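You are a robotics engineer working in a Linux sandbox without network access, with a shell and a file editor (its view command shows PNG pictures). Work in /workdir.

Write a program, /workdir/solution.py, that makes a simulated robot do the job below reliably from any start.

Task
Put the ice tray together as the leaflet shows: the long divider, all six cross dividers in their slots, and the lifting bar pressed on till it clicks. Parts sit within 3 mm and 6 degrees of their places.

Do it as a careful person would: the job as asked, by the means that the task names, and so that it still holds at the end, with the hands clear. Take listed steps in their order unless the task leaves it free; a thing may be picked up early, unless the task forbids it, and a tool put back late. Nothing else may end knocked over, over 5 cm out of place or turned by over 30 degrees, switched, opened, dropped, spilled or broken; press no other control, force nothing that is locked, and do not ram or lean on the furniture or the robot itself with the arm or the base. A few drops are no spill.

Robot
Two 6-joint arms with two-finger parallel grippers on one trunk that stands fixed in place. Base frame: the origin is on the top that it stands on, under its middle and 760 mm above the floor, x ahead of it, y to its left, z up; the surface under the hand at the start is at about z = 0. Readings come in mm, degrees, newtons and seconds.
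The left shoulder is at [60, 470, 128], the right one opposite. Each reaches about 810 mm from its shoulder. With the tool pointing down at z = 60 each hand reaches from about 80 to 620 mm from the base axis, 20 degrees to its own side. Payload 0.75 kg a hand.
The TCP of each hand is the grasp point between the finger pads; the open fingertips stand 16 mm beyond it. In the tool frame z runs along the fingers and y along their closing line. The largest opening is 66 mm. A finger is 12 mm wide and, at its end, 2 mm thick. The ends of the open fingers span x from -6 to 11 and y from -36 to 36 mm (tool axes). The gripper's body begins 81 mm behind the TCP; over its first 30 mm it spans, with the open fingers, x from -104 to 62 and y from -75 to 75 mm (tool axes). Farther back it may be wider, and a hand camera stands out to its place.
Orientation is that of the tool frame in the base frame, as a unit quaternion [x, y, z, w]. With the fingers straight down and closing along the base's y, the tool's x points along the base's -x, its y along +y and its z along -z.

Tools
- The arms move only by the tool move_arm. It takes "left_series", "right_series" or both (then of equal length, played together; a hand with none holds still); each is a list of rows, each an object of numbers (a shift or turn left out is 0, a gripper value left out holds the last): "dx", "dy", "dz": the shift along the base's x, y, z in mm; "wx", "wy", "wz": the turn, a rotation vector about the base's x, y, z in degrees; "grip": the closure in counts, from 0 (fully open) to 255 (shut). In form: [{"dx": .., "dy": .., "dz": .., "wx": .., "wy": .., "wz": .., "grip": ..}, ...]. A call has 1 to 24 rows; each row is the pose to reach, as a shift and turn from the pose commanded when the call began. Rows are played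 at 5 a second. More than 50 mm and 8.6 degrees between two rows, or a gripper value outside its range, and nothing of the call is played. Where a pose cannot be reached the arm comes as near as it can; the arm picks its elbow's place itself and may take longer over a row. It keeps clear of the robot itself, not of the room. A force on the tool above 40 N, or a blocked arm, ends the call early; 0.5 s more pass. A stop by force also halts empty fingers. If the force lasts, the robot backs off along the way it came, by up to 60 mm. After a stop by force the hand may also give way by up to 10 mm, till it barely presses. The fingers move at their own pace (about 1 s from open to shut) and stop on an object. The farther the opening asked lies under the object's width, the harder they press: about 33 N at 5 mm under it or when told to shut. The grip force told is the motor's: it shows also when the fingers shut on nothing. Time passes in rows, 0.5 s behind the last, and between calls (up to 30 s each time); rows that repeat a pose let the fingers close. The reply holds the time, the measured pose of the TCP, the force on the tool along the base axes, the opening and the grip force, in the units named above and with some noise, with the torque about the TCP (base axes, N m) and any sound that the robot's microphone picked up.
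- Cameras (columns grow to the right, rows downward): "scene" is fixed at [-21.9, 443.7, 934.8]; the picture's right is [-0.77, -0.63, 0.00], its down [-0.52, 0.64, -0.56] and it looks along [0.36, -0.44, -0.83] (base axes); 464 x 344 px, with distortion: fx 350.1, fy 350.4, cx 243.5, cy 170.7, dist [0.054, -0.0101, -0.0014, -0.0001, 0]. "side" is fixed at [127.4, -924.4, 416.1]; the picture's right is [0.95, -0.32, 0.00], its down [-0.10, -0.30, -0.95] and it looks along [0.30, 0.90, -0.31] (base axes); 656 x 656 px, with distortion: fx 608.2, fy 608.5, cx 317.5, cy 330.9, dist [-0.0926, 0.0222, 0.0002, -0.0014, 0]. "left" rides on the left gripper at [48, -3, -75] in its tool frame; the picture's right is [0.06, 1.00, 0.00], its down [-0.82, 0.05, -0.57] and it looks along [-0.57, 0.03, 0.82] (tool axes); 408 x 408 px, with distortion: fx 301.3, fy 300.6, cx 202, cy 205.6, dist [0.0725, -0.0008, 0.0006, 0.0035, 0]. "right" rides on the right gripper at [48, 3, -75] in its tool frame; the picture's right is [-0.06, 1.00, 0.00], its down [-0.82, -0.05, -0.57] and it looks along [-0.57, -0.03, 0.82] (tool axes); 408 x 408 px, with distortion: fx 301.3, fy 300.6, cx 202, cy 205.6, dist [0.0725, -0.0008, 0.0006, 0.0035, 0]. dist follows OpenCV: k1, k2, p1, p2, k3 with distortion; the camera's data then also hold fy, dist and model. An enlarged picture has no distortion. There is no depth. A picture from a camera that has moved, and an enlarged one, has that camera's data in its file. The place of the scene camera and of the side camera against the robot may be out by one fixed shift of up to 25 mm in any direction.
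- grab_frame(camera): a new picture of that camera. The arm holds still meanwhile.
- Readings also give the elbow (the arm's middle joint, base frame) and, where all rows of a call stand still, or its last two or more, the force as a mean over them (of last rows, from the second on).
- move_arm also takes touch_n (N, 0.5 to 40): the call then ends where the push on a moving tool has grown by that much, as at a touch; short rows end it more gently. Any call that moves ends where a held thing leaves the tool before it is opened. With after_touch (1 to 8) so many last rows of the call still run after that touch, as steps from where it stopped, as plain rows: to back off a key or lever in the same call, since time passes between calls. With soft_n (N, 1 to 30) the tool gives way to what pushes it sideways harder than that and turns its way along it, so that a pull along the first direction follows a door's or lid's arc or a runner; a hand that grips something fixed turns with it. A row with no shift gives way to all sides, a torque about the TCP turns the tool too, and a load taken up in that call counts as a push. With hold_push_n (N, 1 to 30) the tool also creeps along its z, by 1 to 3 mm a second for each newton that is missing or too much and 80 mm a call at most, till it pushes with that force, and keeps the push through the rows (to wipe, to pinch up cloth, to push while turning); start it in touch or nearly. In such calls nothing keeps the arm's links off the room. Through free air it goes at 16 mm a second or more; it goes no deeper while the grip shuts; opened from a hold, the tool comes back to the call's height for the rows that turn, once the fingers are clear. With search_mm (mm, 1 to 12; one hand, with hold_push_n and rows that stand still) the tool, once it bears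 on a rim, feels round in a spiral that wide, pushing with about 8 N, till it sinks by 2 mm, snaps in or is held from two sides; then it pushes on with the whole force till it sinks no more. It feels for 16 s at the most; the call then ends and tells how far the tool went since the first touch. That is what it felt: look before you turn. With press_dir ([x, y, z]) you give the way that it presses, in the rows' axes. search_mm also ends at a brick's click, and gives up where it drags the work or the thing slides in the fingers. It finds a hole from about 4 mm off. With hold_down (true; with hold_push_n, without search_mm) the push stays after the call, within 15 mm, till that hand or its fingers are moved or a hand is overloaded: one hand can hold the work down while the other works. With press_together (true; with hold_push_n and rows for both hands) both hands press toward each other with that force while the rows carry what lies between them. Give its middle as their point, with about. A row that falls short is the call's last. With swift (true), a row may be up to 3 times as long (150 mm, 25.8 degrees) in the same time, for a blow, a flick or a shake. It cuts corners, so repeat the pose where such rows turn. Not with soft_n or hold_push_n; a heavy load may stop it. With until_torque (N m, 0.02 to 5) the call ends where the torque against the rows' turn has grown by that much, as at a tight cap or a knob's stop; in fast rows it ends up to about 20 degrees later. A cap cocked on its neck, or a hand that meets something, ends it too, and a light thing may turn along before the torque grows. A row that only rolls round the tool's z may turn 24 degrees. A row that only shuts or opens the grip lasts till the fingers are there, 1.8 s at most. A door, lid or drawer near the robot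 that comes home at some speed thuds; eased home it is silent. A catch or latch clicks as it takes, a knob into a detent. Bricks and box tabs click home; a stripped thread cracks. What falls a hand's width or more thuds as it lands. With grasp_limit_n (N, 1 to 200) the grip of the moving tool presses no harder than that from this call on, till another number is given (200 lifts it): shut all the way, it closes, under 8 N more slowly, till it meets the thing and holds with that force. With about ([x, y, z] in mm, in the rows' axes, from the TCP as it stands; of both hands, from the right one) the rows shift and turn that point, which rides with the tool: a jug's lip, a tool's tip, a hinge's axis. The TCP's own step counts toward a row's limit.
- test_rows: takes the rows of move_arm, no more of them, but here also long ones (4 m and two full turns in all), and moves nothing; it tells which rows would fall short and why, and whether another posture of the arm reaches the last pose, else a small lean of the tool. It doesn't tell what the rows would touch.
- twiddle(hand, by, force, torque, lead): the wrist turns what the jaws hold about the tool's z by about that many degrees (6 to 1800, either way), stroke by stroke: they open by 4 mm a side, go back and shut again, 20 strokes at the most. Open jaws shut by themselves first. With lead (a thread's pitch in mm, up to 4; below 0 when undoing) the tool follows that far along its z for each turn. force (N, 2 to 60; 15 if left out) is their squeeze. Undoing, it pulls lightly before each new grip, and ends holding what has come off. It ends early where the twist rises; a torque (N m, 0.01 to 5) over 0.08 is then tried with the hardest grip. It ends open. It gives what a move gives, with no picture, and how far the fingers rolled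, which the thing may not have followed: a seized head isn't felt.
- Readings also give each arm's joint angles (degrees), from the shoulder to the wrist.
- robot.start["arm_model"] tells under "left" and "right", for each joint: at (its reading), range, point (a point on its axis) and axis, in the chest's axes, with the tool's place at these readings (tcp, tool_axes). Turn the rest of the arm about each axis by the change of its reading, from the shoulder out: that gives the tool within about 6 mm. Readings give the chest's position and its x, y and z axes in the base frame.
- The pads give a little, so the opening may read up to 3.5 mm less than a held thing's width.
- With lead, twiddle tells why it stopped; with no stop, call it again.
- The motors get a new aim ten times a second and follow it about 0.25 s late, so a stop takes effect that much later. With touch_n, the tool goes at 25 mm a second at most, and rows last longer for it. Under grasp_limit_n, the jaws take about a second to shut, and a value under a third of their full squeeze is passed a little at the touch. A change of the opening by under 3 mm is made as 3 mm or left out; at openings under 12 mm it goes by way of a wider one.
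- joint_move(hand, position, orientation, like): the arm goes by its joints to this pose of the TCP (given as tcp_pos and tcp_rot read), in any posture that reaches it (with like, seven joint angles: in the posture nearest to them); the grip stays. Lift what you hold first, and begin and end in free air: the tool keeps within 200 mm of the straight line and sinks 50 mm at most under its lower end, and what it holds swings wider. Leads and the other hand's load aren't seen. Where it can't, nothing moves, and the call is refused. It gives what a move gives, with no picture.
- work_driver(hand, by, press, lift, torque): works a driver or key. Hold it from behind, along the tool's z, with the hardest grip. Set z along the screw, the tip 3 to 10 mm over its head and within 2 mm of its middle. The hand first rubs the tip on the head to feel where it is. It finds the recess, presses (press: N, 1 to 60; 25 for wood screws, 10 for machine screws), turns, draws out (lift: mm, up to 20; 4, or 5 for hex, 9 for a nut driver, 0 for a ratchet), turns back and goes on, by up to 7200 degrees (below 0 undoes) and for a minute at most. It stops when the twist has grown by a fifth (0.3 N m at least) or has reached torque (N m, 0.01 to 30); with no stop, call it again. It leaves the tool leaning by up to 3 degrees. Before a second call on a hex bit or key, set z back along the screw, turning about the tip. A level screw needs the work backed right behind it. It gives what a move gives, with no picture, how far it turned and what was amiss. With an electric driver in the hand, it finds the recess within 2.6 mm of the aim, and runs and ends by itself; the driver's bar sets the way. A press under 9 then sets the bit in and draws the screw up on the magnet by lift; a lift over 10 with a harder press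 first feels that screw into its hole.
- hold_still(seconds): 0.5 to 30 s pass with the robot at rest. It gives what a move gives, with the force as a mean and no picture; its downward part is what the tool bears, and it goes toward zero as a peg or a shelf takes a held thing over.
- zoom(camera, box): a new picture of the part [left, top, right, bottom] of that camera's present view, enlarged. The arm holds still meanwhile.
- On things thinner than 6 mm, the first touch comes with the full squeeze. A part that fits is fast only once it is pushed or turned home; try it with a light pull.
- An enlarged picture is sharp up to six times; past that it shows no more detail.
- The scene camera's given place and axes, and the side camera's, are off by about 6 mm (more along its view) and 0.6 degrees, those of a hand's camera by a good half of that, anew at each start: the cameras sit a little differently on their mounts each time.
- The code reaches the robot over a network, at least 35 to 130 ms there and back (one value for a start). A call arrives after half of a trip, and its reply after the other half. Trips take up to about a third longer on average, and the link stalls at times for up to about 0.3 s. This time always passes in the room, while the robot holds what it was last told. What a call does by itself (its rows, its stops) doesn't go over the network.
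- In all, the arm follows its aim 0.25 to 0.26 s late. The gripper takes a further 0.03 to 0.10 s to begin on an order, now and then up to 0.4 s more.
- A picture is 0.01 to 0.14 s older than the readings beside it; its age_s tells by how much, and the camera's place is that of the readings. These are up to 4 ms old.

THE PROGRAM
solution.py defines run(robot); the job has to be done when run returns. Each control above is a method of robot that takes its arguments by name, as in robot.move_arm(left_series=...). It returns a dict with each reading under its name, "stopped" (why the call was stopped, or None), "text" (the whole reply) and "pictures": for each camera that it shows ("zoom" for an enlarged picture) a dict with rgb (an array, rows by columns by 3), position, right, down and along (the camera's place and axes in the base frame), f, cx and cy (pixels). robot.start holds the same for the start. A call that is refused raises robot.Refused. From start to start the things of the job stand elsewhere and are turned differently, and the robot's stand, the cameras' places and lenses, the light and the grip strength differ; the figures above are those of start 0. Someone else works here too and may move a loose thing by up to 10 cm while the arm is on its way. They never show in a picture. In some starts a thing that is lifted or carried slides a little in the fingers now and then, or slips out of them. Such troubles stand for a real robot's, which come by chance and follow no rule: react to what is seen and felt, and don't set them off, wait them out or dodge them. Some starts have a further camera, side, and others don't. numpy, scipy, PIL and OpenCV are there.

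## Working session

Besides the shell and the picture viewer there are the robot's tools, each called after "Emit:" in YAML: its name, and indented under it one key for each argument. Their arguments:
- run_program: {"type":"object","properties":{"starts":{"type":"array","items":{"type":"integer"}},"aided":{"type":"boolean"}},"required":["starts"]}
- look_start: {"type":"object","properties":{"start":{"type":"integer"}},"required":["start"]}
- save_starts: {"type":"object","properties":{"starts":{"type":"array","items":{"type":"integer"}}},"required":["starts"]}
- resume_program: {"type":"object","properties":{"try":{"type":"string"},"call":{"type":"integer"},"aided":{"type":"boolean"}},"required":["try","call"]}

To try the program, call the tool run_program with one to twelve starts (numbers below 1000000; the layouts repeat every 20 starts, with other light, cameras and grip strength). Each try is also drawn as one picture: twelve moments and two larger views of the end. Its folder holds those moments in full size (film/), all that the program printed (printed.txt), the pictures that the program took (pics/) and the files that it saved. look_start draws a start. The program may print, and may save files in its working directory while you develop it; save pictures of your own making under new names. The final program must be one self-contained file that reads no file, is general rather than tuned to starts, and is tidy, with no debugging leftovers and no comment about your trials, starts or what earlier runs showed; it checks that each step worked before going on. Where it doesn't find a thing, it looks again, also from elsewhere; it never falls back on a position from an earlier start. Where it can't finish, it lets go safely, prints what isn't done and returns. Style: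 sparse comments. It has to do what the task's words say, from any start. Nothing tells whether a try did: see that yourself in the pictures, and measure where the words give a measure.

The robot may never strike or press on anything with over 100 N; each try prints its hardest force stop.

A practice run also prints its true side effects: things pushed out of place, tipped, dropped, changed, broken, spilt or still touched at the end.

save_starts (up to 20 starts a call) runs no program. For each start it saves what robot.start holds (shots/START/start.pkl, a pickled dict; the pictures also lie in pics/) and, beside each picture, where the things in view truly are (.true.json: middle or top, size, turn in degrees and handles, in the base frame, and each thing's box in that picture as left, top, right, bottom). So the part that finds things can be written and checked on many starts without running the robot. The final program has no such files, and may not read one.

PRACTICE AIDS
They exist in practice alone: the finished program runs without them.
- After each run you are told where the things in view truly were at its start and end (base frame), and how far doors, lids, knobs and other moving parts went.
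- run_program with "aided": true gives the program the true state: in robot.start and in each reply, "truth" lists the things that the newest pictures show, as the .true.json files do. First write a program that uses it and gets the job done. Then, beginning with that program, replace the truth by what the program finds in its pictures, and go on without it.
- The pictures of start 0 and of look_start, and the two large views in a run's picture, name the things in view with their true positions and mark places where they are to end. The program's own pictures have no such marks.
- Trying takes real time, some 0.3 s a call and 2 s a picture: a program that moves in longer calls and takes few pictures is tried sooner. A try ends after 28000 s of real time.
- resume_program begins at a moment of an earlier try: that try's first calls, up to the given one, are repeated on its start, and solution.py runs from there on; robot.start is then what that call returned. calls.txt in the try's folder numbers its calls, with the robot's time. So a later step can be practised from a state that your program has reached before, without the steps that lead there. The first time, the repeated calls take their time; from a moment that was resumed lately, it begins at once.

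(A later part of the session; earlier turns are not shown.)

Emit:
run_program:
  starts: [160,161,162,163,164,165,166,167,168,169]

```text
start 160: the program ran to its end; ended at 728 s after 463 calls; force stops 0; side effects: none; picture: runs/045_start160/film.png
truly, at the start (base frame, mm): ice tray middle [314.0, 22.0, 18.0], turned -86.0 degrees; long divider middle [334.0, -292.0, 31.0], turned -92.0 degrees; cross divider middle [308.0, 405.0, 34.0], turned 0.0 degrees; cross divider middle [308.0, 367.0, 34.0], turned 0.0 degrees; cross divider middle [308.0, 329.0, 34.0], turned 0.0 degrees; cross divider middle [308.0, 291.0, 34.0], turned 0.0 degrees; cross divider middle [308.0, 253.0, 34.0], turned 0.0 degrees; cross divider middle [308.0, 215.0, 34.0], turned 0.0 degrees; lifting bar middle [274.0, -290.0, 34.0], turned -92.0 degrees; divider rack middle [308.0, 310.0, 11.0], turned -90.0 degrees; drying board middle [304.0, -291.0, 11.0], turned -92.0 degrees; coffee mill crank middle [650.0, 36.0, 237.0], turned to 0.0 degrees (shut 0.0, open 360.0); nutcracker lever middle [667.0, 462.0, 200.0], turned to 100.0 degrees (shut 0.0, open 100.0); nutcracker middle [527.0, 462.0, 29.0], turned -90.0 degrees; crisper box middle [475.0, 606.0, 86.0], turned -90.0 degrees
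truly, at the end (base frame, mm): ice tray middle [314.0, 23.0, 18.0], turned -85.0 degrees; long divider middle [315.0, 23.0, 25.0], turned -85.0 degrees; cross divider middle [307.0, 108.0, 28.0], turned 5.0 degrees; cross divider middle [310.0, 74.0, 28.0], turned 5.0 degrees; cross divider middle [313.0, 40.0, 28.0], turned 5.0 degrees; cross divider middle [316.0, 5.0, 28.0], turned 5.0 degrees; cross divider middle [319.0, -28.0, 28.0], turned -175.0 degrees; cross divider middle [322.0, -62.0, 28.0], turned -175.0 degrees; lifting bar middle [315.0, 23.0, 50.0], turned -85.0 degrees; drying board middle [304.0, -291.0, 11.0], turned -92.0 degrees; divider rack middle [308.0, 314.0, 11.0], turned -89.0 degrees
truly, parts that move: coffee mill crank turns from 0 (shut) to 360 (open) degrees: 0 at the start, 0 to 0 on the way, 0 at the end; nutcracker lever turns from 0 (shut) to 100 (open) degrees: 100 at the start, 100 to 100 on the way, 100 at the end
The ice tray is assembled.

start 161: the program ran to its end; ended at 717 s after 449 calls; force stops 0; side effects: none; picture: runs/045_start161/film.png
truly, at the start (base frame, mm): ice tray middle [270.0, -20.0, 18.0], turned -97.0 degrees; long divider middle [338.0, -310.0, 31.0], turned -90.0 degrees; cross divider middle [308.0, 355.0, 34.0], turned 0.0 degrees; cross divider middle [308.0, 317.0, 34.0], turned 0.0 degrees; cross divider middle [308.0, 279.0, 34.0], turned 0.0 degrees; cross divider middle [308.0, 241.0, 34.0], turned 0.0 degrees; cross divider middle [308.0, 203.0, 34.0], turned 0.0 degrees; cross divider middle [308.0, 165.0, 34.0], turned 0.0 degrees; lifting bar middle [232.0, -356.0, 11.0], turned 90.0 degrees; divider rack middle [308.0, 260.0, 11.0], turned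 -90.0 degrees; drying board middle [308.0, -310.0, 11.0], turned -90.0 degrees; coffee mill crank middle [650.0, -14.0, 237.0], turned to 0.0 degrees (shut 0.0, open 360.0); nutcracker lever middle [667.0, 412.0, 200.0], turned to 100.0 degrees (shut 0.0, open 100.0); ice tray leaflet middle [632.0, -336.0, 133.0], turned -96.0 degrees; crisper box middle [475.0, 556.0, 86.0], turned -90.0 degrees; nutcracker middle [527.0, 412.0, 29.0], turned -90.0 degrees
truly, at the end (base frame, mm): ice tray middle [271.0, -20.0, 18.0], turned -97.0 degrees; long divider middle [272.0, -19.0, 25.0], turned -97.0 degrees; cross divider middle [282.0, 65.0, 28.0], turned 173.0 degrees; cross divider middle [278.0, 31.0, 28.0], turned 173.0 degrees; cross divider middle [274.0, -3.0, 28.0], turned -8.0 degrees; cross divider middle [269.0, -36.0, 28.0], turned -7.0 degrees; cross divider middle [265.0, -70.0, 28.0], turned -7.0 degrees; cross divider middle [261.0, -104.0, 28.0], turned -7.0 degrees; lifting bar middle [272.0, -19.0, 50.0], turned -97.0 degrees; divider rack middle [308.0, 260.0, 11.0], turned -90.0 degrees; drying board middle [308.0, -310.0, 11.0], turned -90.0 degrees
truly, parts that move: coffee mill crank turns from 0 (shut) to 360 (open) degrees: 0 at the start, 0 to 0 on the way, 0 at the end; nutcracker lever turns from 0 (shut) to 100 (open) degrees: 100 at the start, 100 to 100 on the way, 100 at the end
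The ice tray is assembled.

start 162: the program ran to its end; ended at 667 s after 452 calls; force stops 0; side effects: none; picture: runs/045_start162/film.png
truly, at the start (base frame, mm): ice tray middle [309.0, -7.0, 18.0], turned -106.0 degrees; long divider middle [338.0, -310.0, 31.0], turned -90.0 degrees; cross divider middle [308.0, 355.0, 34.0], turned 0.0 degrees; cross divider middle [308.0, 317.0, 34.0], turned 0.0 degrees; cross divider middle [308.0, 279.0, 34.0], turned 0.0 degrees; cross divider middle [308.0, 241.0, 34.0], turned 0.0 degrees; cross divider middle [308.0, 203.0, 34.0], turned 0.0 degrees; cross divider middle [308.0, 165.0, 34.0], turned 0.0 degrees; lifting bar middle [226.0, -276.0, 12.0], turned -110.0 degrees; divider rack middle [308.0, 260.0, 11.0], turned -90.0 degrees; coffee mill crank middle [650.0, -14.0, 237.0], turned to 0.0 degrees (shut 0.0, open 360.0); crisper box middle [475.0, 556.0, 86.0], turned -90.0 degrees; drying board middle [308.0, -310.0, 11.0], turned -90.0 degrees; nutcracker middle [527.0, 412.0, 29.0], turned -90.0 degrees; nutcracker lever middle [667.0, 412.0, 200.0], turned to 100.0 degrees (shut 0.0, open 100.0); ice tray leaflet middle [644.0, -319.0, 133.0], turned -84.0 degrees
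truly, at the end (base frame, mm): ice tray middle [300.0, -4.0, 18.0], turned -99.0 degrees; long divider middle [300.0, -4.0, 25.0], turned -99.0 degrees; cross divider middle [313.0, 80.0, 28.0], turned 171.0 degrees; cross divider middle [308.0, 46.0, 28.0], turned 171.0 degrees; cross divider middle [303.0, 12.0, 28.0], turned -9.0 degrees; cross divider middle [297.0, -21.0, 28.0], turned -9.0 degrees; cross divider middle [292.0, -55.0, 28.0], turned -9.0 degrees; cross divider middle [286.0, -88.0, 28.0], turned -9.0 degrees; lifting bar middle [300.0, -4.0, 50.0], turned -99.0 degrees; divider rack middle [308.0, 260.0, 11.0], turned -90.0 degrees; drying board middle [308.0, -310.0, 11.0], turned -90.0 degrees
truly, parts that move: coffee mill crank turns from 0 (shut) to 360 (open) degrees: 0 at the start, 0 to 0 on the way, 0 at the end; nutcracker lever turns from 0 (shut) to 100 (open) degrees: 100 at the start, 100 to 100 on the way, 100 at the end
The ice tray is assembled.

start 163: the program ran to its end; ended at 753 s after 473 calls; force stops 0; side effects: none; picture: runs/045_start163/film.png
truly, at the start (base frame, mm): ice tray middle [341.0, -41.0, 18.0], turned 3.0 degrees; long divider middle [333.0, -313.0, 31.0], turned -88.0 degrees; cross divider middle [306.0, 335.0, 34.0], turned 2.0 degrees; cross divider middle [307.0, 297.0, 34.0], turned 2.0 degrees; cross divider middle [309.0, 259.0, 34.0], turned 2.0 degrees; cross divider middle [310.0, 222.0, 34.0], turned 2.0 degrees; cross divider middle [311.0, 184.0, 34.0], turned 2.0 degrees; cross divider middle [312.0, 146.0, 34.0], turned 2.0 degrees; lifting bar middle [231.0, -361.0, 12.0], turned 92.0 degrees; divider rack middle [309.0, 240.0, 11.0], turned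 -88.0 degrees; coffee mill crank middle [650.0, -14.0, 237.0], turned to 0.0 degrees (shut 0.0, open 360.0); drying board middle [303.0, -314.0, 11.0], turned -88.0 degrees; ice tray leaflet middle [646.0, -271.0, 133.0], turned -85.0 degrees; nutcracker lever middle [667.0, 412.0, 200.0], turned to 100.0 degrees (shut 0.0, open 100.0)
truly, at the end (base frame, mm): ice tray middle [337.0, -37.0, 18.0], turned 3.0 degrees; long divider middle [337.0, -36.0, 25.0], turned -177.0 degrees; cross divider middle [422.0, -32.0, 28.0], turned 93.0 degrees; cross divider middle [388.0, -34.0, 28.0], turned 93.0 degrees; cross divider middle [355.0, -35.0, 28.0], turned -87.0 degrees; cross divider middle [320.0, -38.0, 28.0], turned -87.0 degrees; cross divider middle [286.0, -39.0, 28.0], turned -87.0 degrees; cross divider middle [252.0, -41.0, 28.0], turned -87.0 degrees; lifting bar middle [337.0, -36.0, 50.0], turned -177.0 degrees; drying board middle [302.0, -314.0, 11.0], turned -88.0 degrees; divider rack middle [309.0, 244.0, 11.0], turned -89.0 degrees
truly, parts that move: coffee mill crank turns from 0 (shut) to 360 (open) degrees: 0 at the start, 0 to 0 on the way, 0 at the end; nutcracker lever turns from 0 (shut) to 100 (open) degrees: 100 at the start, 100 to 100 on the way, 100 at the end
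The ice tray is assembled.

start 164: the program ran to its end; ended at 688 s after 464 calls; force stops 0; side effects: none; picture: runs/045_start164/film.png
truly, at the start (base frame, mm): ice tray middle [331.0, -7.0, 18.0], turned -59.0 degrees; long divider middle [330.0, -294.0, 31.0], turned -89.0 degrees; cross divider middle [308.0, 355.0, 34.0], turned 0.0 degrees; cross divider middle [308.0, 317.0, 34.0], turned 0.0 degrees; cross divider middle [308.0, 279.0, 34.0], turned 0.0 degrees; cross divider middle [308.0, 241.0, 34.0], turned 0.0 degrees; cross divider middle [308.0, 203.0, 34.0], turned 0.0 degrees; cross divider middle [308.0, 165.0, 34.0], turned 0.0 degrees; lifting bar middle [270.0, -295.0, 34.0], turned -89.0 degrees; drying board middle [300.0, -294.0, 11.0], turned -89.0 degrees; coffee mill crank middle [650.0, -14.0, 237.0], turned to 0.0 degrees (shut 0.0, open 360.0); divider rack middle [308.0, 260.0, 11.0], turned -90.0 degrees; ice tray leaflet middle [634.0, -233.0, 133.0], turned -97.0 degrees
truly, at the end (base frame, mm): ice tray middle [332.0, -9.0, 18.0], turned -58.0 degrees; long divider middle [332.0, -9.0, 25.0], turned -58.0 degrees; cross divider middle [288.0, 63.0, 28.0], turned 32.0 degrees; cross divider middle [306.0, 34.0, 28.0], turned 32.0 degrees; cross divider middle [323.0, 6.0, 28.0], turned -148.0 degrees; cross divider middle [341.0, -23.0, 28.0], turned -148.0 degrees; cross divider middle [359.0, -52.0, 28.0], turned -148.0 degrees; cross divider middle [377.0, -81.0, 28.0], turned -148.0 degrees; lifting bar middle [332.0, -9.0, 50.0], turned -58.0 degrees; drying board middle [298.0, -294.0, 11.0], turned -89.0 degrees; divider rack middle [308.0, 264.0, 11.0], turned -90.0 degrees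; nutcracker lever middle [667.0, 412.0, 200.0], turned to 100.0 degrees (shut 0.0, open 100.0); nutcracker middle [527.0, 412.0, 29.0], turned -90.0 degrees; coffee mill crank middle [650.0, -14.0, 237.0], turned to 0.0 degrees (shut 0.0, open 360.0); crisper box middle [475.0, 556.0, 86.0], turned -90.0 degrees; ice tray leaflet middle [634.0, -233.0, 133.0], turned -97.0 degrees
truly, parts that move: coffee mill crank turns from 0 (shut) to 360 (open) degrees: 0 at the start, 0 to 0 on the way, 0 at the end; nutcracker lever turns from 0 (shut) to 100 (open) degrees: 100 at the start, 100 to 100 on the way, 100 at the end
The ice tray is assembled.

start 165: the program ran to its end; ended at 642 s after 437 calls; force stops 0; side effects: none; picture: runs/045_start165/film.png
truly, at the start (base frame, mm): ice tray middle [339.0, -9.0, 18.0], turned -135.0 degrees; long divider middle [338.0, -310.0, 31.0], turned -90.0 degrees; cross divider middle [308.0, 355.0, 34.0], turned 0.0 degrees; cross divider middle [308.0, 317.0, 34.0], turned 0.0 degrees; cross divider middle [308.0, 279.0, 34.0], turned 0.0 degrees; cross divider middle [308.0, 241.0, 34.0], turned 0.0 degrees; cross divider middle [308.0, 203.0, 34.0], turned 0.0 degrees; cross divider middle [308.0, 165.0, 34.0], turned 0.0 degrees; lifting bar middle [278.0, -310.0, 34.0], turned -90.0 degrees; divider rack middle [308.0, 260.0, 11.0], turned -90.0 degrees; coffee mill crank middle [650.0, -14.0, 237.0], turned to 0.0 degrees (shut 0.0, open 360.0); nutcracker lever middle [667.0, 412.0, 200.0], turned to 100.0 degrees (shut 0.0, open 100.0); drying board middle [308.0, -310.0, 11.0], turned -90.0 degrees; crisper box middle [475.0, 556.0, 86.0], turned -90.0 degrees; nutcracker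 middle [527.0, 412.0, 29.0], turned -90.0 degrees
truly, at the end (base frame, mm): ice tray middle [336.0, -5.0, 18.0], turned -133.0 degrees; long divider middle [336.0, -5.0, 25.0], turned -133.0 degrees; cross divider middle [394.0, 57.0, 28.0], turned 137.0 degrees; cross divider middle [371.0, 32.0, 28.0], turned 137.0 degrees; cross divider middle [348.0, 8.0, 28.0], turned -43.0 degrees; cross divider middle [324.0, -17.0, 28.0], turned -43.0 degrees; cross divider middle [301.0, -42.0, 28.0], turned -43.0 degrees; cross divider middle [278.0, -67.0, 28.0], turned -43.0 degrees; lifting bar middle [336.0, -5.0, 50.0], turned -133.0 degrees; divider rack middle [308.0, 264.0, 11.0], turned -90.0 degrees; drying board middle [305.0, -310.0, 11.0], turned -90.0 degrees; ice tray leaflet middle [631.0, -353.0, 133.0], turned -87.0 degrees; coffee mill crank middle [650.0, -14.0, 237.0], turned to 0.0 degrees (shut 0.0, open 360.0); nutcracker middle [527.0, 412.0, 29.0], turned -90.0 degrees; crisper box middle [475.0, 556.0, 86.0], turned -90.0 degrees; nutcracker lever middle [667.0, 412.0, 200.0], turned to 100.0 degrees (shut 0.0, open 100.0)
truly, parts that move: coffee mill crank turns from 0 (shut) to 360 (open) degrees: 0 at the start, 0 to 0 on the way, 0 at the end; nutcracker lever turns from 0 (shut) to 100 (open) degrees: 100 at the start, 100 to 100 on the way, 100 at the end
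The ice tray is assembled.

start 166: the program ran to its end; ended at 958 s after 553 calls; force stops 0; side effects: none; picture: runs/045_start166/film.png
truly, at the start (base frame, mm): ice tray middle [342.0, 77.0, 18.0], turned 161.0 degrees; long divider middle [338.0, -260.0, 31.0], turned -90.0 degrees; cross divider middle [308.0, 405.0, 34.0], turned 0.0 degrees; cross divider middle [308.0, 367.0, 34.0], turned 0.0 degrees; cross divider middle [308.0, 329.0, 34.0], turned 0.0 degrees; cross divider middle [308.0, 291.0, 34.0], turned 0.0 degrees; cross divider middle [308.0, 253.0, 34.0], turned 0.0 degrees; cross divider middle [308.0, 215.0, 34.0], turned 0.0 degrees; lifting bar middle [278.0, -260.0, 34.0], turned -90.0 degrees; drying board middle [308.0, -260.0, 11.0], turned -90.0 degrees; divider rack middle [308.0, 310.0, 11.0], turned -90.0 degrees; coffee mill crank middle [650.0, 36.0, 237.0], turned to 0.0 degrees (shut 0.0, open 360.0); ice tray leaflet middle [656.0, -204.0, 133.0], turned -87.0 degrees; nutcracker lever middle [667.0, 462.0, 200.0], turned to 100.0 degrees (shut 0.0, open 100.0); crisper box middle [475.0, 606.0, 86.0], turned -90.0 degrees
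truly, at the end (base frame, mm): ice tray middle [344.0, 75.0, 18.0], turned 159.0 degrees; long divider middle [344.0, 74.0, 25.0], turned -21.0 degrees; cross divider middle [296.0, 92.0, 28.0], turned 70.0 degrees; cross divider middle [264.0, 104.0, 28.0], turned 69.0 degrees; cross divider middle [328.0, 80.0, 28.0], turned 70.0 degrees; cross divider middle [360.0, 68.0, 28.0], turned 69.0 degrees; cross divider middle [391.0, 57.0, 28.0], turned -111.0 degrees; cross divider middle [423.0, 45.0, 28.0], turned -111.0 degrees; lifting bar middle [344.0, 74.0, 50.0], turned -21.0 degrees; divider rack middle [307.0, 316.0, 11.0], turned -90.0 degrees; drying board middle [308.0, -260.0, 11.0], turned -90.0 degrees; ice tray leaflet middle [656.0, -204.0, 133.0], turned -87.0 degrees; coffee mill crank middle [650.0, 36.0, 237.0], turned to 0.0 degrees (shut 0.0, open 360.0); crisper box middle [475.0, 606.0, 86.0], turned -90.0 degrees; nutcracker middle [527.0, 463.0, 29.0], turned -90.0 degrees; nutcracker lever middle [667.0, 462.0, 200.0], turned to 100.0 degrees (shut 0.0, open 100.0)
truly, parts that move: coffee mill crank turns from 0 (shut) to 360 (open) degrees: 0 at the start, 0 to 0 on the way, 0 at the end; nutcracker lever turns from 0 (shut) to 100 (open) degrees: 100 at the start, 100 to 100 on the way, 100 at the end
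Trying again: the part slipped out of the left hand.
The ice tray is assembled.

start 167: the program ran to its end; ended at 782 s after 485 calls; force stops 0; side effects: none; picture: runs/045_start167/film.png
truly, at the start (base frame, mm): ice tray middle [341.0, -30.0, 18.0], turned -37.0 degrees; long divider middle [330.0, -294.0, 31.0], turned -90.0 degrees; cross divider middle [283.0, 320.0, 34.0], turned 4.0 degrees; cross divider middle [286.0, 282.0, 34.0], turned 4.0 degrees; cross divider middle [289.0, 244.0, 34.0], turned 4.0 degrees; cross divider middle [292.0, 206.0, 34.0], turned 4.0 degrees; cross divider middle [295.0, 169.0, 34.0], turned 4.0 degrees; cross divider middle [298.0, 131.0, 34.0], turned 4.0 degrees; lifting bar middle [270.0, -294.0, 34.0], turned -90.0 degrees; divider rack middle [290.0, 225.0, 11.0], turned -86.0 degrees; coffee mill crank middle [650.0, -14.0, 237.0], turned to 0.0 degrees (shut 0.0, open 360.0); drying board middle [300.0, -294.0, 11.0], turned -90.0 degrees; nutcracker lever middle [667.0, 412.0, 200.0], turned to 100.0 degrees (shut 0.0, open 100.0); crisper box middle [475.0, 556.0, 86.0], turned -90.0 degrees; nutcracker middle [527.0, 412.0, 29.0], turned -90.0 degrees; ice tray leaflet middle [634.0, -319.0, 133.0], turned -82.0 degrees
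truly, at the end (base frame, mm): ice tray middle [354.0, -30.0, 18.0], turned -34.0 degrees; long divider middle [354.0, -30.0, 25.0], turned -34.0 degrees; cross divider middle [284.0, 18.0, 28.0], turned 56.0 degrees; cross divider middle [312.0, -1.0, 28.0], turned 56.0 degrees; cross divider middle [340.0, -20.0, 28.0], turned -124.0 degrees; cross divider middle [368.0, -40.0, 28.0], turned -124.0 degrees; cross divider middle [397.0, -59.0, 28.0], turned -124.0 degrees; cross divider middle [425.0, -78.0, 28.0], turned -124.0 degrees; lifting bar middle [354.0, -30.0, 50.0], turned -34.0 degrees; divider rack middle [290.0, 224.0, 11.0], turned -86.0 degrees; drying board middle [301.0, -294.0, 11.0], turned -90.0 degrees; ice tray leaflet middle [634.0, -319.0, 133.0], turned -82.0 degrees; coffee mill crank middle [650.0, -14.0, 237.0], turned to 0.0 degrees (shut 0.0, open 360.0); nutcracker middle [527.0, 412.0, 29.0], turned -90.0 degrees; nutcracker lever middle [667.0, 412.0, 200.0], turned to 100.0 degrees (shut 0.0, open 100.0); crisper box middle [475.0, 556.0, 86.0], turned -90.0 degrees
truly, parts that move: coffee mill crank turns from 0 (shut) to 360 (open) degrees: 0 at the start, 0 to 0 on the way, 0 at the end; nutcracker lever turns from 0 (shut) to 100 (open) degrees: 100 at the start, 100 to 100 on the way, 100 at the end
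Trying again: the tray is not where it was.
The ice tray is assembled.

start 168: the program ran to its end; ended at 675 s after 458 calls; force stops 0; side effects: none; picture: runs/045_start168/film.png
truly, at the start (base frame, mm): ice tray middle [338.0, -49.0, 18.0], turned 149.0 degrees; long divider middle [330.0, -324.0, 31.0], turned -93.0 degrees; cross divider middle [302.0, 345.0, 34.0], turned 2.0 degrees; cross divider middle [303.0, 307.0, 34.0], turned 2.0 degrees; cross divider middle [305.0, 269.0, 34.0], turned 2.0 degrees; cross divider middle [307.0, 231.0, 34.0], turned 2.0 degrees; cross divider middle [308.0, 193.0, 34.0], turned 2.0 degrees; cross divider middle [310.0, 155.0, 34.0], turned 2.0 degrees; lifting bar middle [270.0, -320.0, 34.0], turned -93.0 degrees; divider rack middle [306.0, 250.0, 11.0], turned -88.0 degrees; coffee mill crank middle [650.0, -14.0, 237.0], turned to 0.0 degrees (shut 0.0, open 360.0); drying board middle [300.0, -322.0, 11.0], turned -93.0 degrees; ice tray leaflet middle [639.0, -283.0, 133.0], turned -96.0 degrees; nutcracker lever middle [667.0, 412.0, 200.0], turned to 100.0 degrees (shut 0.0, open 100.0)
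truly, at the end (base frame, mm): ice tray middle [354.0, -46.0, 18.0], turned 151.0 degrees; long divider middle [354.0, -46.0, 25.0], turned -29.0 degrees; cross divider middle [428.0, -87.0, 28.0], turned 61.0 degrees; cross divider middle [399.0, -71.0, 28.0], turned 61.0 degrees; cross divider middle [369.0, -54.0, 28.0], turned -119.0 degrees; cross divider middle [339.0, -38.0, 28.0], turned -119.0 degrees; cross divider middle [309.0, -21.0, 28.0], turned -119.0 degrees; cross divider middle [279.0, -5.0, 28.0], turned -119.0 degrees; lifting bar middle [354.0, -46.0, 50.0], turned 151.0 degrees; divider rack middle [306.0, 254.0, 11.0], turned -87.0 degrees; drying board middle [300.0, -322.0, 11.0], turned -93.0 degrees; ice tray leaflet middle [639.0, -283.0, 133.0], turned -96.0 degrees; coffee mill crank middle [650.0, -14.0, 237.0], turned to 0.0 degrees (shut 0.0, open 360.0); nutcracker middle [527.0, 412.0, 29.0], turned -90.0 degrees
truly, parts that move: coffee mill crank turns from 0 (shut) to 360 (open) degrees: 0 at the start, 0 to 0 on the way, 0 at the end; nutcracker lever turns from 0 (shut) to 100 (open) degrees: 100 at the start, 100 to 100 on the way, 100 at the end
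The ice tray is assembled.

start 169: the program ran to its end; ended at 675 s after 460 calls; force stops 0; side effects: none; picture: runs/045_start169/film.png
truly, at the start (base frame, mm): ice tray middle [258.0, -20.0, 18.0], turned -90.0 degrees; long divider middle [276.0, -311.0, 31.0], turned -86.0 degrees; cross divider middle [258.0, 345.0, 34.0], turned 1.0 degrees; cross divider middle [259.0, 307.0, 34.0], turned 1.0 degrees; cross divider middle [259.0, 269.0, 34.0], turned 1.0 degrees; cross divider middle [260.0, 231.0, 34.0], turned 1.0 degrees; cross divider middle [260.0, 193.0, 34.0], turned 1.0 degrees; cross divider middle [261.0, 155.0, 34.0], turned 1.0 degrees; lifting bar middle [316.0, -328.0, 13.0], turned 94.0 degrees; coffee mill crank middle [600.0, -14.0, 237.0], turned to 0.0 degrees (shut 0.0, open 360.0); divider rack middle [259.0, 250.0, 11.0], turned -89.0 degrees; nutcracker lever middle [617.0, 412.0, 200.0], turned to 100.0 degrees (shut 0.0, open 100.0); drying board middle [246.0, -313.0, 11.0], turned -86.0 degrees; ice tray leaflet middle [599.0, -308.0, 133.0], turned -86.0 degrees; nutcracker middle [477.0, 412.0, 29.0], turned -90.0 degrees; crisper box middle [493.0, 572.0, 86.0], turned -90.0 degrees
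truly, at the end (base frame, mm): ice tray middle [247.0, -19.0, 18.0], turned -90.0 degrees; long divider middle [247.0, -19.0, 25.0], turned -90.0 degrees; cross divider middle [247.0, 66.0, 28.0], turned -180.0 degrees; cross divider middle [247.0, 32.0, 28.0], turned -180.0 degrees; cross divider middle [247.0, -2.0, 28.0], turned -180.0 degrees; cross divider middle [247.0, -36.0, 28.0], turned 0.0 degrees; cross divider middle [247.0, -70.0, 28.0], turned 0.0 degrees; cross divider middle [247.0, -104.0, 28.0], turned 0.0 degrees; lifting bar middle [247.0, -19.0, 50.0], turned -90.0 degrees; divider rack middle [260.0, 247.0, 11.0], turned -89.0 degrees; drying board middle [246.0, -313.0, 11.0], turned -86.0 degrees
truly, parts that move: coffee mill crank turns from 0 (shut) to 360 (open) degrees: 0 at the start, 0 to 0 on the way, 0 at the end; nutcracker lever turns from 0 (shut) to 100 (open) degrees: 100 at the start, 100 to 100 on the way, 100 at the end
The ice tray is assembled.
```

Emit:
run_program:
  starts: [170,171,172,173,174,175,176,177,178,179]

```text
start 170: the program ran to its end; ended at 687 s after 480 calls; force stops 0; side effects: none; picture: runs/046_start170/film.png
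truly, at the start (base frame, mm): ice tray middle [350.0, -46.0, 18.0], turned -25.0 degrees; long divider middle [333.0, -359.0, 31.0], turned -90.0 degrees; cross divider middle [296.0, 336.0, 34.0], turned 1.0 degrees; cross divider middle [297.0, 298.0, 34.0], turned 1.0 degrees; cross divider middle [297.0, 260.0, 34.0], turned 1.0 degrees; cross divider middle [298.0, 222.0, 34.0], turned 1.0 degrees; cross divider middle [299.0, 184.0, 34.0], turned 1.0 degrees; cross divider middle [299.0, 146.0, 34.0], turned 1.0 degrees; lifting bar middle [306.0, -348.0, 22.0], turned -89.0 degrees; divider rack middle [298.0, 241.0, 11.0], turned -89.0 degrees; nutcracker middle [527.0, 412.0, 29.0], turned -90.0 degrees; coffee mill crank middle [650.0, -14.0, 237.0], turned to 0.0 degrees (shut 0.0, open 360.0); nutcracker lever middle [667.0, 412.0, 200.0], turned to 100.0 degrees (shut 0.0, open 100.0); crisper box middle [475.0, 556.0, 86.0], turned -90.0 degrees; drying board middle [302.0, -359.0, 11.0], turned -90.0 degrees
truly, at the end (base frame, mm): ice tray middle [345.0, -42.0, 18.0], turned -25.0 degrees; long divider middle [346.0, -42.0, 25.0], turned -25.0 degrees; cross divider middle [422.0, -79.0, 28.0], turned 65.0 degrees; cross divider middle [392.0, -64.0, 28.0], turned 65.0 degrees; cross divider middle [361.0, -50.0, 28.0], turned 65.0 degrees; cross divider middle [330.0, -35.0, 28.0], turned -115.0 degrees; cross divider middle [299.0, -21.0, 28.0], turned -115.0 degrees; cross divider middle [269.0, -6.0, 28.0], turned -115.0 degrees; lifting bar middle [346.0, -42.0, 50.0], turned -25.0 degrees; divider rack middle [298.0, 242.0, 11.0], turned -89.0 degrees; drying board middle [303.0, -359.0, 11.0], turned -90.0 degrees; ice tray leaflet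 middle [619.0, -335.0, 133.0], turned -95.0 degrees; coffee mill crank middle [650.0, -14.0, 237.0], turned to 0.0 degrees (shut 0.0, open 360.0); nutcracker middle [527.0, 412.0, 29.0], turned -90.0 degrees
truly, parts that move: coffee mill crank turns from 0 (shut) to 360 (open) degrees: 0 at the start, 0 to 0 on the way, 0 at the end; nutcracker lever turns from 0 (shut) to 100 (open) degrees: 100 at the start, 100 to 100 on the way, 100 at the end
Trying again: the part slipped out of the left hand.
The ice tray is assembled.

start 171: the program ran to its end; ended at 748 s after 471 calls; force stops 0; side effects: none; picture: runs/046_start171/film.png
truly, at the start (base frame, mm): ice tray middle [327.0, 18.0, 18.0], turned -23.0 degrees; long divider middle [328.0, -332.0, 31.0], turned -90.0 degrees; cross divider middle [293.0, 350.0, 34.0], turned 2.0 degrees; cross divider middle [295.0, 312.0, 34.0], turned 2.0 degrees; cross divider middle [296.0, 275.0, 34.0], turned 2.0 degrees; cross divider middle [297.0, 237.0, 34.0], turned 2.0 degrees; cross divider middle [298.0, 199.0, 34.0], turned 2.0 degrees; cross divider middle [299.0, 161.0, 34.0], turned 2.0 degrees; lifting bar middle [282.0, -388.0, 28.0], turned -95.0 degrees; divider rack middle [296.0, 256.0, 11.0], turned -88.0 degrees; nutcracker lever middle [667.0, 412.0, 200.0], turned to 100.0 degrees (shut 0.0, open 100.0); nutcracker middle [527.0, 412.0, 29.0], turned -90.0 degrees; crisper box middle [475.0, 556.0, 86.0], turned -90.0 degrees; coffee mill crank middle [650.0, -14.0, 237.0], turned to 0.0 degrees (shut 0.0, open 360.0); drying board middle [298.0, -332.0, 11.0], turned -90.0 degrees
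truly, at the end (base frame, mm): ice tray middle [324.0, 8.0, 18.0], turned -24.0 degrees; long divider middle [324.0, 8.0, 25.0], turned -24.0 degrees; cross divider middle [246.0, 43.0, 28.0], turned 66.0 degrees; cross divider middle [278.0, 29.0, 28.0], turned 66.0 degrees; cross divider middle [309.0, 15.0, 28.0], turned 66.0 degrees; cross divider middle [340.0, 1.0, 28.0], turned -114.0 degrees; cross divider middle [371.0, -12.0, 28.0], turned -114.0 degrees; cross divider middle [402.0, -26.0, 28.0], turned -114.0 degrees; lifting bar middle [324.0, 8.0, 50.0], turned -24.0 degrees; divider rack middle [296.0, 252.0, 11.0], turned -88.0 degrees; drying board middle [298.0, -332.0, 11.0], turned -90.0 degrees; ice tray leaflet middle [648.0, -358.0, 133.0], turned -91.0 degrees; coffee mill crank middle [650.0, -14.0, 237.0], turned to 0.0 degrees (shut 0.0, open 360.0); crisper box middle [475.0, 556.0, 86.0], turned -90.0 degrees; nutcracker middle [527.0, 412.0, 29.0], turned -90.0 degrees; folded white t-shirt middle [271.0, -370.0, -174.0], turned -89.0 degrees
truly, parts that move: nutcracker lever turns from 0 (shut) to 100 (open) degrees: 100 at the start, 100 to 100 on the way, 100 at the end; coffee mill crank turns from 0 (shut) to 360 (open) degrees: 0 at the start, 0 to 0 on the way, 0 at the end
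Trying again: the tray is not where it was.
The ice tray is assembled.

start 172: the program ran to its end; ended at 739 s after 504 calls; force stops 0; side effects: none; picture: runs/046_start172/film.png
truly, at the start (base frame, mm): ice tray middle [320.0, -33.0, 18.0], turned 71.0 degrees; long divider middle [338.0, -310.0, 31.0], turned -90.0 degrees; cross divider middle [295.0, 356.0, 34.0], turned 2.0 degrees; cross divider middle [296.0, 318.0, 34.0], turned 2.0 degrees; cross divider middle [297.0, 280.0, 34.0], turned 2.0 degrees; cross divider middle [298.0, 242.0, 34.0], turned 2.0 degrees; cross divider middle [299.0, 204.0, 34.0], turned 2.0 degrees; cross divider middle [300.0, 166.0, 34.0], turned 2.0 degrees; lifting bar middle [250.0, -381.0, 16.0], turned -87.0 degrees; divider rack middle [298.0, 261.0, 11.0], turned -88.0 degrees; coffee mill crank middle [650.0, -14.0, 237.0], turned to 0.0 degrees (shut 0.0, open 360.0); drying board middle [308.0, -310.0, 11.0], turned -90.0 degrees; nutcracker middle [527.0, 412.0, 29.0], turned -90.0 degrees; nutcracker lever middle [667.0, 412.0, 200.0], turned to 100.0 degrees (shut 0.0, open 100.0); ice tray leaflet middle [623.0, -285.0, 133.0], turned -94.0 degrees; crisper box middle [475.0, 556.0, 86.0], turned -90.0 degrees
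truly, at the end (base frame, mm): ice tray middle [315.0, -27.0, 18.0], turned 73.0 degrees; long divider middle [315.0, -26.0, 25.0], turned -107.0 degrees; cross divider middle [340.0, 55.0, 28.0], turned 163.0 degrees; cross divider middle [330.0, 23.0, 28.0], turned 163.0 degrees; cross divider middle [320.0, -10.0, 28.0], turned 163.0 degrees; cross divider middle [310.0, -43.0, 28.0], turned -17.0 degrees; cross divider middle [300.0, -75.0, 28.0], turned -17.0 degrees; cross divider middle [290.0, -108.0, 28.0], turned -17.0 degrees; lifting bar middle [315.0, -26.0, 50.0], turned -107.0 degrees; divider rack middle [298.0, 263.0, 11.0], turned -89.0 degrees; drying board middle [308.0, -310.0, 11.0], turned -90.0 degrees
truly, parts that move: coffee mill crank turns from 0 (shut) to 360 (open) degrees: 0 at the start, 0 to 0 on the way, 0 at the end; nutcracker lever turns from 0 (shut) to 100 (open) degrees: 100 at the start, 100 to 100 on the way, 100 at the end
The ice tray is assembled.

start 173: the program ran to its end; ended at 740 s after 469 calls; force stops 0; side effects: none; picture: runs/046_start173/film.png
truly, at the start (base frame, mm): ice tray middle [333.0, -20.0, 18.0], turned -11.0 degrees; long divider middle [338.0, -310.0, 31.0], turned -90.0 degrees; cross divider middle [308.0, 345.0, 34.0], turned 2.0 degrees; cross divider middle [309.0, 307.0, 34.0], turned 2.0 degrees; cross divider middle [310.0, 269.0, 34.0], turned 2.0 degrees; cross divider middle [311.0, 231.0, 34.0], turned 2.0 degrees; cross divider middle [312.0, 193.0, 34.0], turned 2.0 degrees; cross divider middle [313.0, 155.0, 34.0], turned 2.0 degrees; lifting bar middle [377.0, -364.0, 13.0], turned 90.0 degrees; divider rack middle [310.0, 250.0, 11.0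], turned -88.0 degrees; drying board middle [308.0, -310.0, 11.0], turned -90.0 degrees; coffee mill crank middle [650.0, -14.0, 237.0], turned to 0.0 degrees (shut 0.0, open 360.0); ice tray leaflet middle [628.0, -355.0, 133.0], turned -84.0 degrees; nutcracker lever middle [667.0, 412.0, 200.0], turned to 100.0 degrees (shut 0.0, open 100.0); nutcracker middle [527.0, 412.0, 29.0], turned -90.0 degrees
truly, at the end (base frame, mm): ice tray middle [339.0, -20.0, 18.0], turned -10.0 degrees; long divider middle [339.0, -20.0, 25.0], turned -10.0 degrees; cross divider middle [423.0, -35.0, 28.0], turned 80.0 degrees; cross divider middle [389.0, -29.0, 28.0], turned 79.0 degrees; cross divider middle [356.0, -23.0, 28.0], turned -100.0 degrees; cross divider middle [322.0, -17.0, 28.0], turned -100.0 degrees; cross divider middle [289.0, -11.0, 28.0], turned -101.0 degrees; cross divider middle [255.0, -5.0, 28.0], turned -100.0 degrees; lifting bar middle [339.0, -20.0, 50.0], turned 170.0 degrees; divider rack middle [310.0, 250.0, 11.0], turned -88.0 degrees; drying board middle [308.0, -310.0, 11.0], turned -90.0 degrees
truly, parts that move: coffee mill crank turns from 0 (shut) to 360 (open) degrees: 0 at the start, 0 to 0 on the way, 0 at the end; nutcracker lever turns from 0 (shut) to 100 (open) degrees: 100 at the start, 100 to 100 on the way, 100 at the end
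The ice tray is assembled.

start 174: the program ran to its end; ended at 666 s after 449 calls; force stops 0; side effects: none; picture: runs/046_start174/film.png
truly, at the start (base frame, mm): ice tray middle [334.0, 9.0, 18.0], turned 157.0 degrees; long divider middle [338.0, -310.0, 31.0], turned -90.0 degrees; cross divider middle [298.0, 339.0, 34.0], turned 2.0 degrees; cross divider middle [300.0, 301.0, 34.0], turned 2.0 degrees; cross divider middle [302.0, 263.0, 34.0], turned 2.0 degrees; cross divider middle [303.0, 225.0, 34.0], turned 2.0 degrees; cross divider middle [305.0, 187.0, 34.0], turned 2.0 degrees; cross divider middle [306.0, 149.0, 34.0], turned 2.0 degrees; lifting bar middle [263.0, -359.0, 28.0], turned 102.0 degrees; divider rack middle [302.0, 244.0, 11.0], turned -88.0 degrees; crisper box middle [475.0, 556.0, 86.0], turned -90.0 degrees; nutcracker lever middle [667.0, 412.0, 200.0], turned to 100.0 degrees (shut 0.0, open 100.0); nutcracker middle [527.0, 412.0, 29.0], turned -90.0 degrees; coffee mill crank middle [650.0, -14.0, 237.0], turned to 0.0 degrees (shut 0.0, open 360.0); drying board middle [308.0, -310.0, 11.0], turned -90.0 degrees
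truly, at the end (base frame, mm): ice tray middle [336.0, 8.0, 18.0], turned 157.0 degrees; long divider middle [337.0, 8.0, 25.0], turned -23.0 degrees; cross divider middle [258.0, 41.0, 28.0], turned 67.0 degrees; cross divider middle [290.0, 28.0, 28.0], turned 67.0 degrees; cross divider middle [321.0, 14.0, 28.0], turned -113.0 degrees; cross divider middle [353.0, 1.0, 28.0], turned -113.0 degrees; cross divider middle [384.0, -12.0, 28.0], turned -113.0 degrees; cross divider middle [415.0, -25.0, 28.0], turned -113.0 degrees; lifting bar middle [337.0, 8.0, 50.0], turned 157.0 degrees; divider rack middle [303.0, 242.0, 11.0], turned -88.0 degrees; drying board middle [308.0, -310.0, 11.0], turned -90.0 degrees; ice tray leaflet middle [630.0, -336.0, 133.0], turned -83.0 degrees; coffee mill crank middle [650.0, -14.0, 237.0], turned to 0.0 degrees (shut 0.0, open 360.0); nutcracker middle [527.0, 412.0, 29.0], turned -90.0 degrees; crisper box middle [475.0, 556.0, 86.0], turned -90.0 degrees; nutcracker lever middle [667.0, 412.0, 200.0], turned to 100.0 degrees (shut 0.0, open 100.0)
truly, parts that move: nutcracker lever turns from 0 (shut) to 100 (open) degrees: 100 at the start, 100 to 100 on the way, 100 at the end; coffee mill crank turns from 0 (shut) to 360 (open) degrees: 0 at the start, 0 to 0 on the way, 0 at the end
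The ice tray is assembled.

start 175: the program ran to its end; ended at 710 s after 469 calls; force stops 0; side effects: none; picture: runs/046_start175/film.png
truly, at the start (base frame, mm): ice tray middle [333.0, -2.0, 18.0], turned -25.0 degrees; long divider middle [335.0, -315.0, 31.0], turned -91.0 degrees; cross divider middle [306.0, 339.0, 34.0], turned 3.0 degrees; cross divider middle [309.0, 302.0, 34.0], turned 3.0 degrees; cross divider middle [311.0, 264.0, 34.0], turned 3.0 degrees; cross divider middle [313.0, 226.0, 34.0], turned 3.0 degrees; cross divider middle [315.0, 188.0, 34.0], turned 3.0 degrees; cross divider middle [317.0, 150.0, 34.0], turned 3.0 degrees; lifting bar middle [275.0, -314.0, 34.0], turned -91.0 degrees; divider rack middle [312.0, 245.0, 11.0], turned -87.0 degrees; coffee mill crank middle [650.0, -14.0, 237.0], turned to 0.0 degrees (shut 0.0, open 360.0); drying board middle [305.0, -314.0, 11.0], turned -91.0 degrees; ice tray leaflet middle [621.0, -333.0, 133.0], turned -79.0 degrees; nutcracker lever middle [667.0, 412.0, 200.0], turned to 100.0 degrees (shut 0.0, open 100.0)
truly, at the end (base frame, mm): ice tray middle [350.0, 1.0, 18.0], turned -23.0 degrees; long divider middle [350.0, 1.0, 25.0], turned 157.0 degrees; cross divider middle [428.0, -32.0, 28.0], turned 67.0 degrees; cross divider middle [397.0, -19.0, 28.0], turned 67.0 degrees; cross divider middle [366.0, -5.0, 28.0], turned -113.0 degrees; cross divider middle [334.0, 8.0, 28.0], turned -113.0 degrees; cross divider middle [303.0, 21.0, 28.0], turned -113.0 degrees; cross divider middle [272.0, 35.0, 28.0], turned -113.0 degrees; lifting bar middle [350.0, 1.0, 50.0], turned 157.0 degrees; divider rack middle [312.0, 247.0, 11.0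], turned -87.0 degrees; drying board middle [303.0, -314.0, 11.0], turned -91.0 degrees; ice tray leaflet middle [621.0, -333.0, 133.0], turned -79.0 degrees; coffee mill crank middle [650.0, -14.0, 237.0], turned to 0.0 degrees (shut 0.0, open 360.0); nutcracker middle [527.0, 412.0, 29.0], turned -90.0 degrees; crisper box middle [475.0, 556.0, 86.0], turned -90.0 degrees; nutcracker lever middle [667.0, 412.0, 200.0], turned to 100.0 degrees (shut 0.0, open 100.0)
truly, parts that move: coffee mill crank turns from 0 (shut) to 360 (open) degrees: 0 at the start, 0 to 0 on the way, 0 at the end; nutcracker lever turns from 0 (shut) to 100 (open) degrees: 100 at the start, 100 to 100 on the way, 100 at the end
Trying again: the tray is not where it was.
The ice tray is assembled.

start 176: the program ran to its end; ended at 726 s after 507 calls; force stops 0; side effects: none; picture: runs/046_start176/film.png
truly, at the start (base frame, mm): ice tray middle [337.0, -15.0, 18.0], turned 173.0 degrees; long divider middle [329.0, -288.0, 31.0], turned -94.0 degrees; cross divider middle [310.0, 352.0, 34.0], turned 2.0 degrees; cross divider middle [311.0, 314.0, 34.0], turned 2.0 degrees; cross divider middle [313.0, 276.0, 34.0], turned 2.0 degrees; cross divider middle [314.0, 238.0, 34.0], turned 2.0 degrees; cross divider middle [315.0, 200.0, 34.0], turned 2.0 degrees; cross divider middle [317.0, 162.0, 34.0], turned 2.0 degrees; lifting bar middle [300.0, -300.0, 16.0], turned -94.0 degrees; divider rack middle [313.0, 257.0, 11.0], turned -88.0 degrees; coffee mill crank middle [650.0, -14.0, 237.0], turned to 0.0 degrees (shut 0.0, open 360.0); drying board middle [299.0, -286.0, 11.0], turned -94.0 degrees; nutcracker lever middle [667.0, 412.0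, 200.0], turned to 100.0 degrees (shut 0.0, open 100.0); nutcracker middle [527.0, 412.0, 29.0], turned -90.0 degrees; crisper box middle [475.0, 556.0, 86.0], turned -90.0 degrees; ice tray leaflet middle [623.0, -322.0, 133.0], turned -87.0 degrees
truly, at the end (base frame, mm): ice tray middle [340.0, -18.0, 18.0], turned 174.0 degrees; long divider middle [340.0, -18.0, 25.0], turned -6.0 degrees; cross divider middle [425.0, -27.0, 28.0], turned 84.0 degrees; cross divider middle [391.0, -24.0, 28.0], turned 84.0 degrees; cross divider middle [357.0, -20.0, 28.0], turned -96.0 degrees; cross divider middle [323.0, -16.0, 28.0], turned -96.0 degrees; cross divider middle [289.0, -12.0, 28.0], turned -96.0 degrees; cross divider middle [256.0, -9.0, 28.0], turned -96.0 degrees; lifting bar middle [340.0, -18.0, 50.0], turned 174.0 degrees; divider rack middle [313.0, 257.0, 11.0], turned -88.0 degrees; drying board middle [299.0, -286.0, 11.0], turned -94.0 degrees
truly, parts that move: coffee mill crank turns from 0 (shut) to 360 (open) degrees: 0 at the start, 0 to 0 on the way, 0 at the end; nutcracker lever turns from 0 (shut) to 100 (open) degrees: 100 at the start, 100 to 100 on the way, 100 at the end
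The ice tray is assembled.

start 177: the program ran to its end; ended at 687 s after 453 calls; force stops 0; side effects: none; picture: runs/046_start177/film.png
truly, at the start (base frame, mm): ice tray middle [341.0, -11.0, 18.0], turned 87.0 degrees; long divider middle [329.0, -310.0, 31.0], turned -88.0 degrees; cross divider middle [308.0, 355.0, 34.0], turned 0.0 degrees; cross divider middle [308.0, 317.0, 34.0], turned 0.0 degrees; cross divider middle [308.0, 279.0, 34.0], turned 0.0 degrees; cross divider middle [308.0, 241.0, 34.0], turned 0.0 degrees; cross divider middle [308.0, 203.0, 34.0], turned 0.0 degrees; cross divider middle [308.0, 165.0, 34.0], turned 0.0 degrees; lifting bar middle [269.0, -312.0, 34.0], turned -88.0 degrees; divider rack middle [308.0, 260.0, 11.0], turned -90.0 degrees; coffee mill crank middle [650.0, -14.0, 237.0], turned to 0.0 degrees (shut 0.0, open 360.0); drying board middle [299.0, -311.0, 11.0], turned -88.0 degrees; ice tray leaflet middle [624.0, -281.0, 133.0], turned -98.0 degrees; nutcracker lever middle [667.0, 412.0, 200.0], turned to 100.0 degrees (shut 0.0, open 100.0)
truly, at the end (base frame, mm): ice tray middle [349.0, -17.0, 18.0], turned 87.0 degrees; long divider middle [350.0, -17.0, 25.0], turned -93.0 degrees; cross divider middle [354.0, 68.0, 28.0], turned 177.0 degrees; cross divider middle [352.0, 34.0, 28.0], turned 177.0 degrees; cross divider middle [350.0, 0.0, 28.0], turned 177.0 degrees; cross divider middle [348.0, -34.0, 28.0], turned -4.0 degrees; cross divider middle [346.0, -68.0, 28.0], turned -4.0 degrees; cross divider middle [344.0, -102.0, 28.0], turned -4.0 degrees; lifting bar middle [350.0, -17.0, 50.0], turned -93.0 degrees; divider rack middle [308.0, 256.0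, 11.0], turned -90.0 degrees; drying board middle [299.0, -311.0, 11.0], turned -89.0 degrees
truly, parts that move: coffee mill crank turns from 0 (shut) to 360 (open) degrees: 0 at the start, 0 to 0 on the way, 0 at the end; nutcracker lever turns from 0 (shut) to 100 (open) degrees: 100 at the start, 100 to 100 on the way, 100 at the end
Trying again: the tray is not where it was.
The ice tray is assembled.

start 178: the program ran to its end; ended at 687 s after 483 calls; force stops 0; side effects: none; picture: runs/046_start178/film.png
truly, at the start (base frame, mm): ice tray middle [316.0, 0.0, 18.0], turned -90.0 degrees; long divider middle [331.0, -293.0, 31.0], turned -90.0 degrees; cross divider middle [308.0, 355.0, 34.0], turned 0.0 degrees; cross divider middle [308.0, 317.0, 34.0], turned 0.0 degrees; cross divider middle [308.0, 279.0, 34.0], turned 0.0 degrees; cross divider middle [308.0, 241.0, 34.0], turned 0.0 degrees; cross divider middle [308.0, 203.0, 34.0], turned 0.0 degrees; cross divider middle [308.0, 165.0, 34.0], turned 0.0 degrees; lifting bar middle [224.0, -285.0, 12.0], turned -95.0 degrees; divider rack middle [308.0, 260.0, 11.0], turned -90.0 degrees; drying board middle [301.0, -293.0, 11.0], turned -90.0 degrees; crisper box middle [475.0, 556.0, 86.0], turned -90.0 degrees; coffee mill crank middle [650.0, -14.0, 237.0], turned to 0.0 degrees (shut 0.0, open 360.0); nutcracker middle [527.0, 412.0, 29.0], turned -90.0 degrees; nutcracker lever middle [667.0, 412.0, 200.0], turned to 100.0 degrees (shut 0.0, open 100.0)
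truly, at the end (base frame, mm): ice tray middle [306.0, 2.0, 18.0], turned -90.0 degrees; long divider middle [306.0, 1.0, 25.0], turned -90.0 degrees; cross divider middle [306.0, 87.0, 28.0], turned 180.0 degrees; cross divider middle [306.0, 53.0, 28.0], turned 180.0 degrees; cross divider middle [306.0, 19.0, 28.0], turned 0.0 degrees; cross divider middle [306.0, -16.0, 28.0], turned 0.0 degrees; cross divider middle [306.0, -49.0, 28.0], turned 0.0 degrees; cross divider middle [305.0, -83.0, 28.0], turned -1.0 degrees; lifting bar middle [306.0, 1.0, 50.0], turned -90.0 degrees; divider rack middle [308.0, 262.0, 11.0], turned -90.0 degrees; drying board middle [304.0, -294.0, 11.0], turned -90.0 degrees
truly, parts that move: coffee mill crank turns from 0 (shut) to 360 (open) degrees: 0 at the start, 0 to 0 on the way, 0 at the end; nutcracker lever turns from 0 (shut) to 100 (open) degrees: 100 at the start, 100 to 100 on the way, 100 at the end
The ice tray is assembled.

start 179: the program ran to its end; ended at 795 s after 483 calls; force stops 0; side effects: none; picture: runs/046_start179/film.png
truly, at the start (base frame, mm): ice tray middle [291.0, -47.0, 18.0], turned 17.0 degrees; long divider middle [288.0, -310.0, 31.0], turned -90.0 degrees; cross divider middle [236.0, 325.0, 34.0], turned 7.0 degrees; cross divider middle [241.0, 287.0, 34.0], turned 7.0 degrees; cross divider middle [245.0, 249.0, 34.0], turned 7.0 degrees; cross divider middle [250.0, 212.0, 34.0], turned 7.0 degrees; cross divider middle [254.0, 174.0, 34.0], turned 7.0 degrees; cross divider middle [259.0, 136.0, 34.0], turned 7.0 degrees; lifting bar middle [188.0, -371.0, 12.0], turned -90.0 degrees; divider rack middle [247.0, 230.0, 11.0], turned -83.0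 degrees; coffee mill crank middle [600.0, -14.0, 237.0], turned to 0.0 degrees (shut 0.0, open 360.0); drying board middle [258.0, -310.0, 11.0], turned -90.0 degrees; ice tray leaflet middle [583.0, -310.0, 133.0], turned -82.0 degrees; nutcracker lever middle [617.0, 412.0, 200.0], turned to 100.0 degrees (shut 0.0, open 100.0); nutcracker middle [477.0, 412.0, 29.0], turned -90.0 degrees
truly, at the end (base frame, mm): ice tray middle [286.0, -32.0, 18.0], turned 17.0 degrees; long divider middle [286.0, -32.0, 25.0], turned -163.0 degrees; cross divider middle [367.0, -7.0, 28.0], turned 107.0 degrees; cross divider middle [335.0, -17.0, 28.0], turned 107.0 degrees; cross divider middle [302.0, -27.0, 28.0], turned 107.0 degrees; cross divider middle [270.0, -37.0, 28.0], turned -73.0 degrees; cross divider middle [237.0, -47.0, 28.0], turned -73.0 degrees; cross divider middle [205.0, -57.0, 28.0], turned -73.0 degrees; lifting bar middle [286.0, -32.0, 50.0], turned -163.0 degrees; drying board middle [257.0, -310.0, 11.0], turned -90.0 degrees; divider rack middle [248.0, 228.0, 11.0], turned -83.0 degrees; ice tray leaflet middle [583.0, -310.0, 133.0], turned -82.0 degrees
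truly, parts that move: coffee mill crank turns from 0 (shut) to 360 (open) degrees: 0 at the start, 0 to 0 on the way, 0 at the end; nutcracker lever turns from 0 (shut) to 100 (open) degrees: 100 at the start, 100 to 100 on the way, 100 at the end
Trying again: the right hand met something.
The ice tray is assembled.
```

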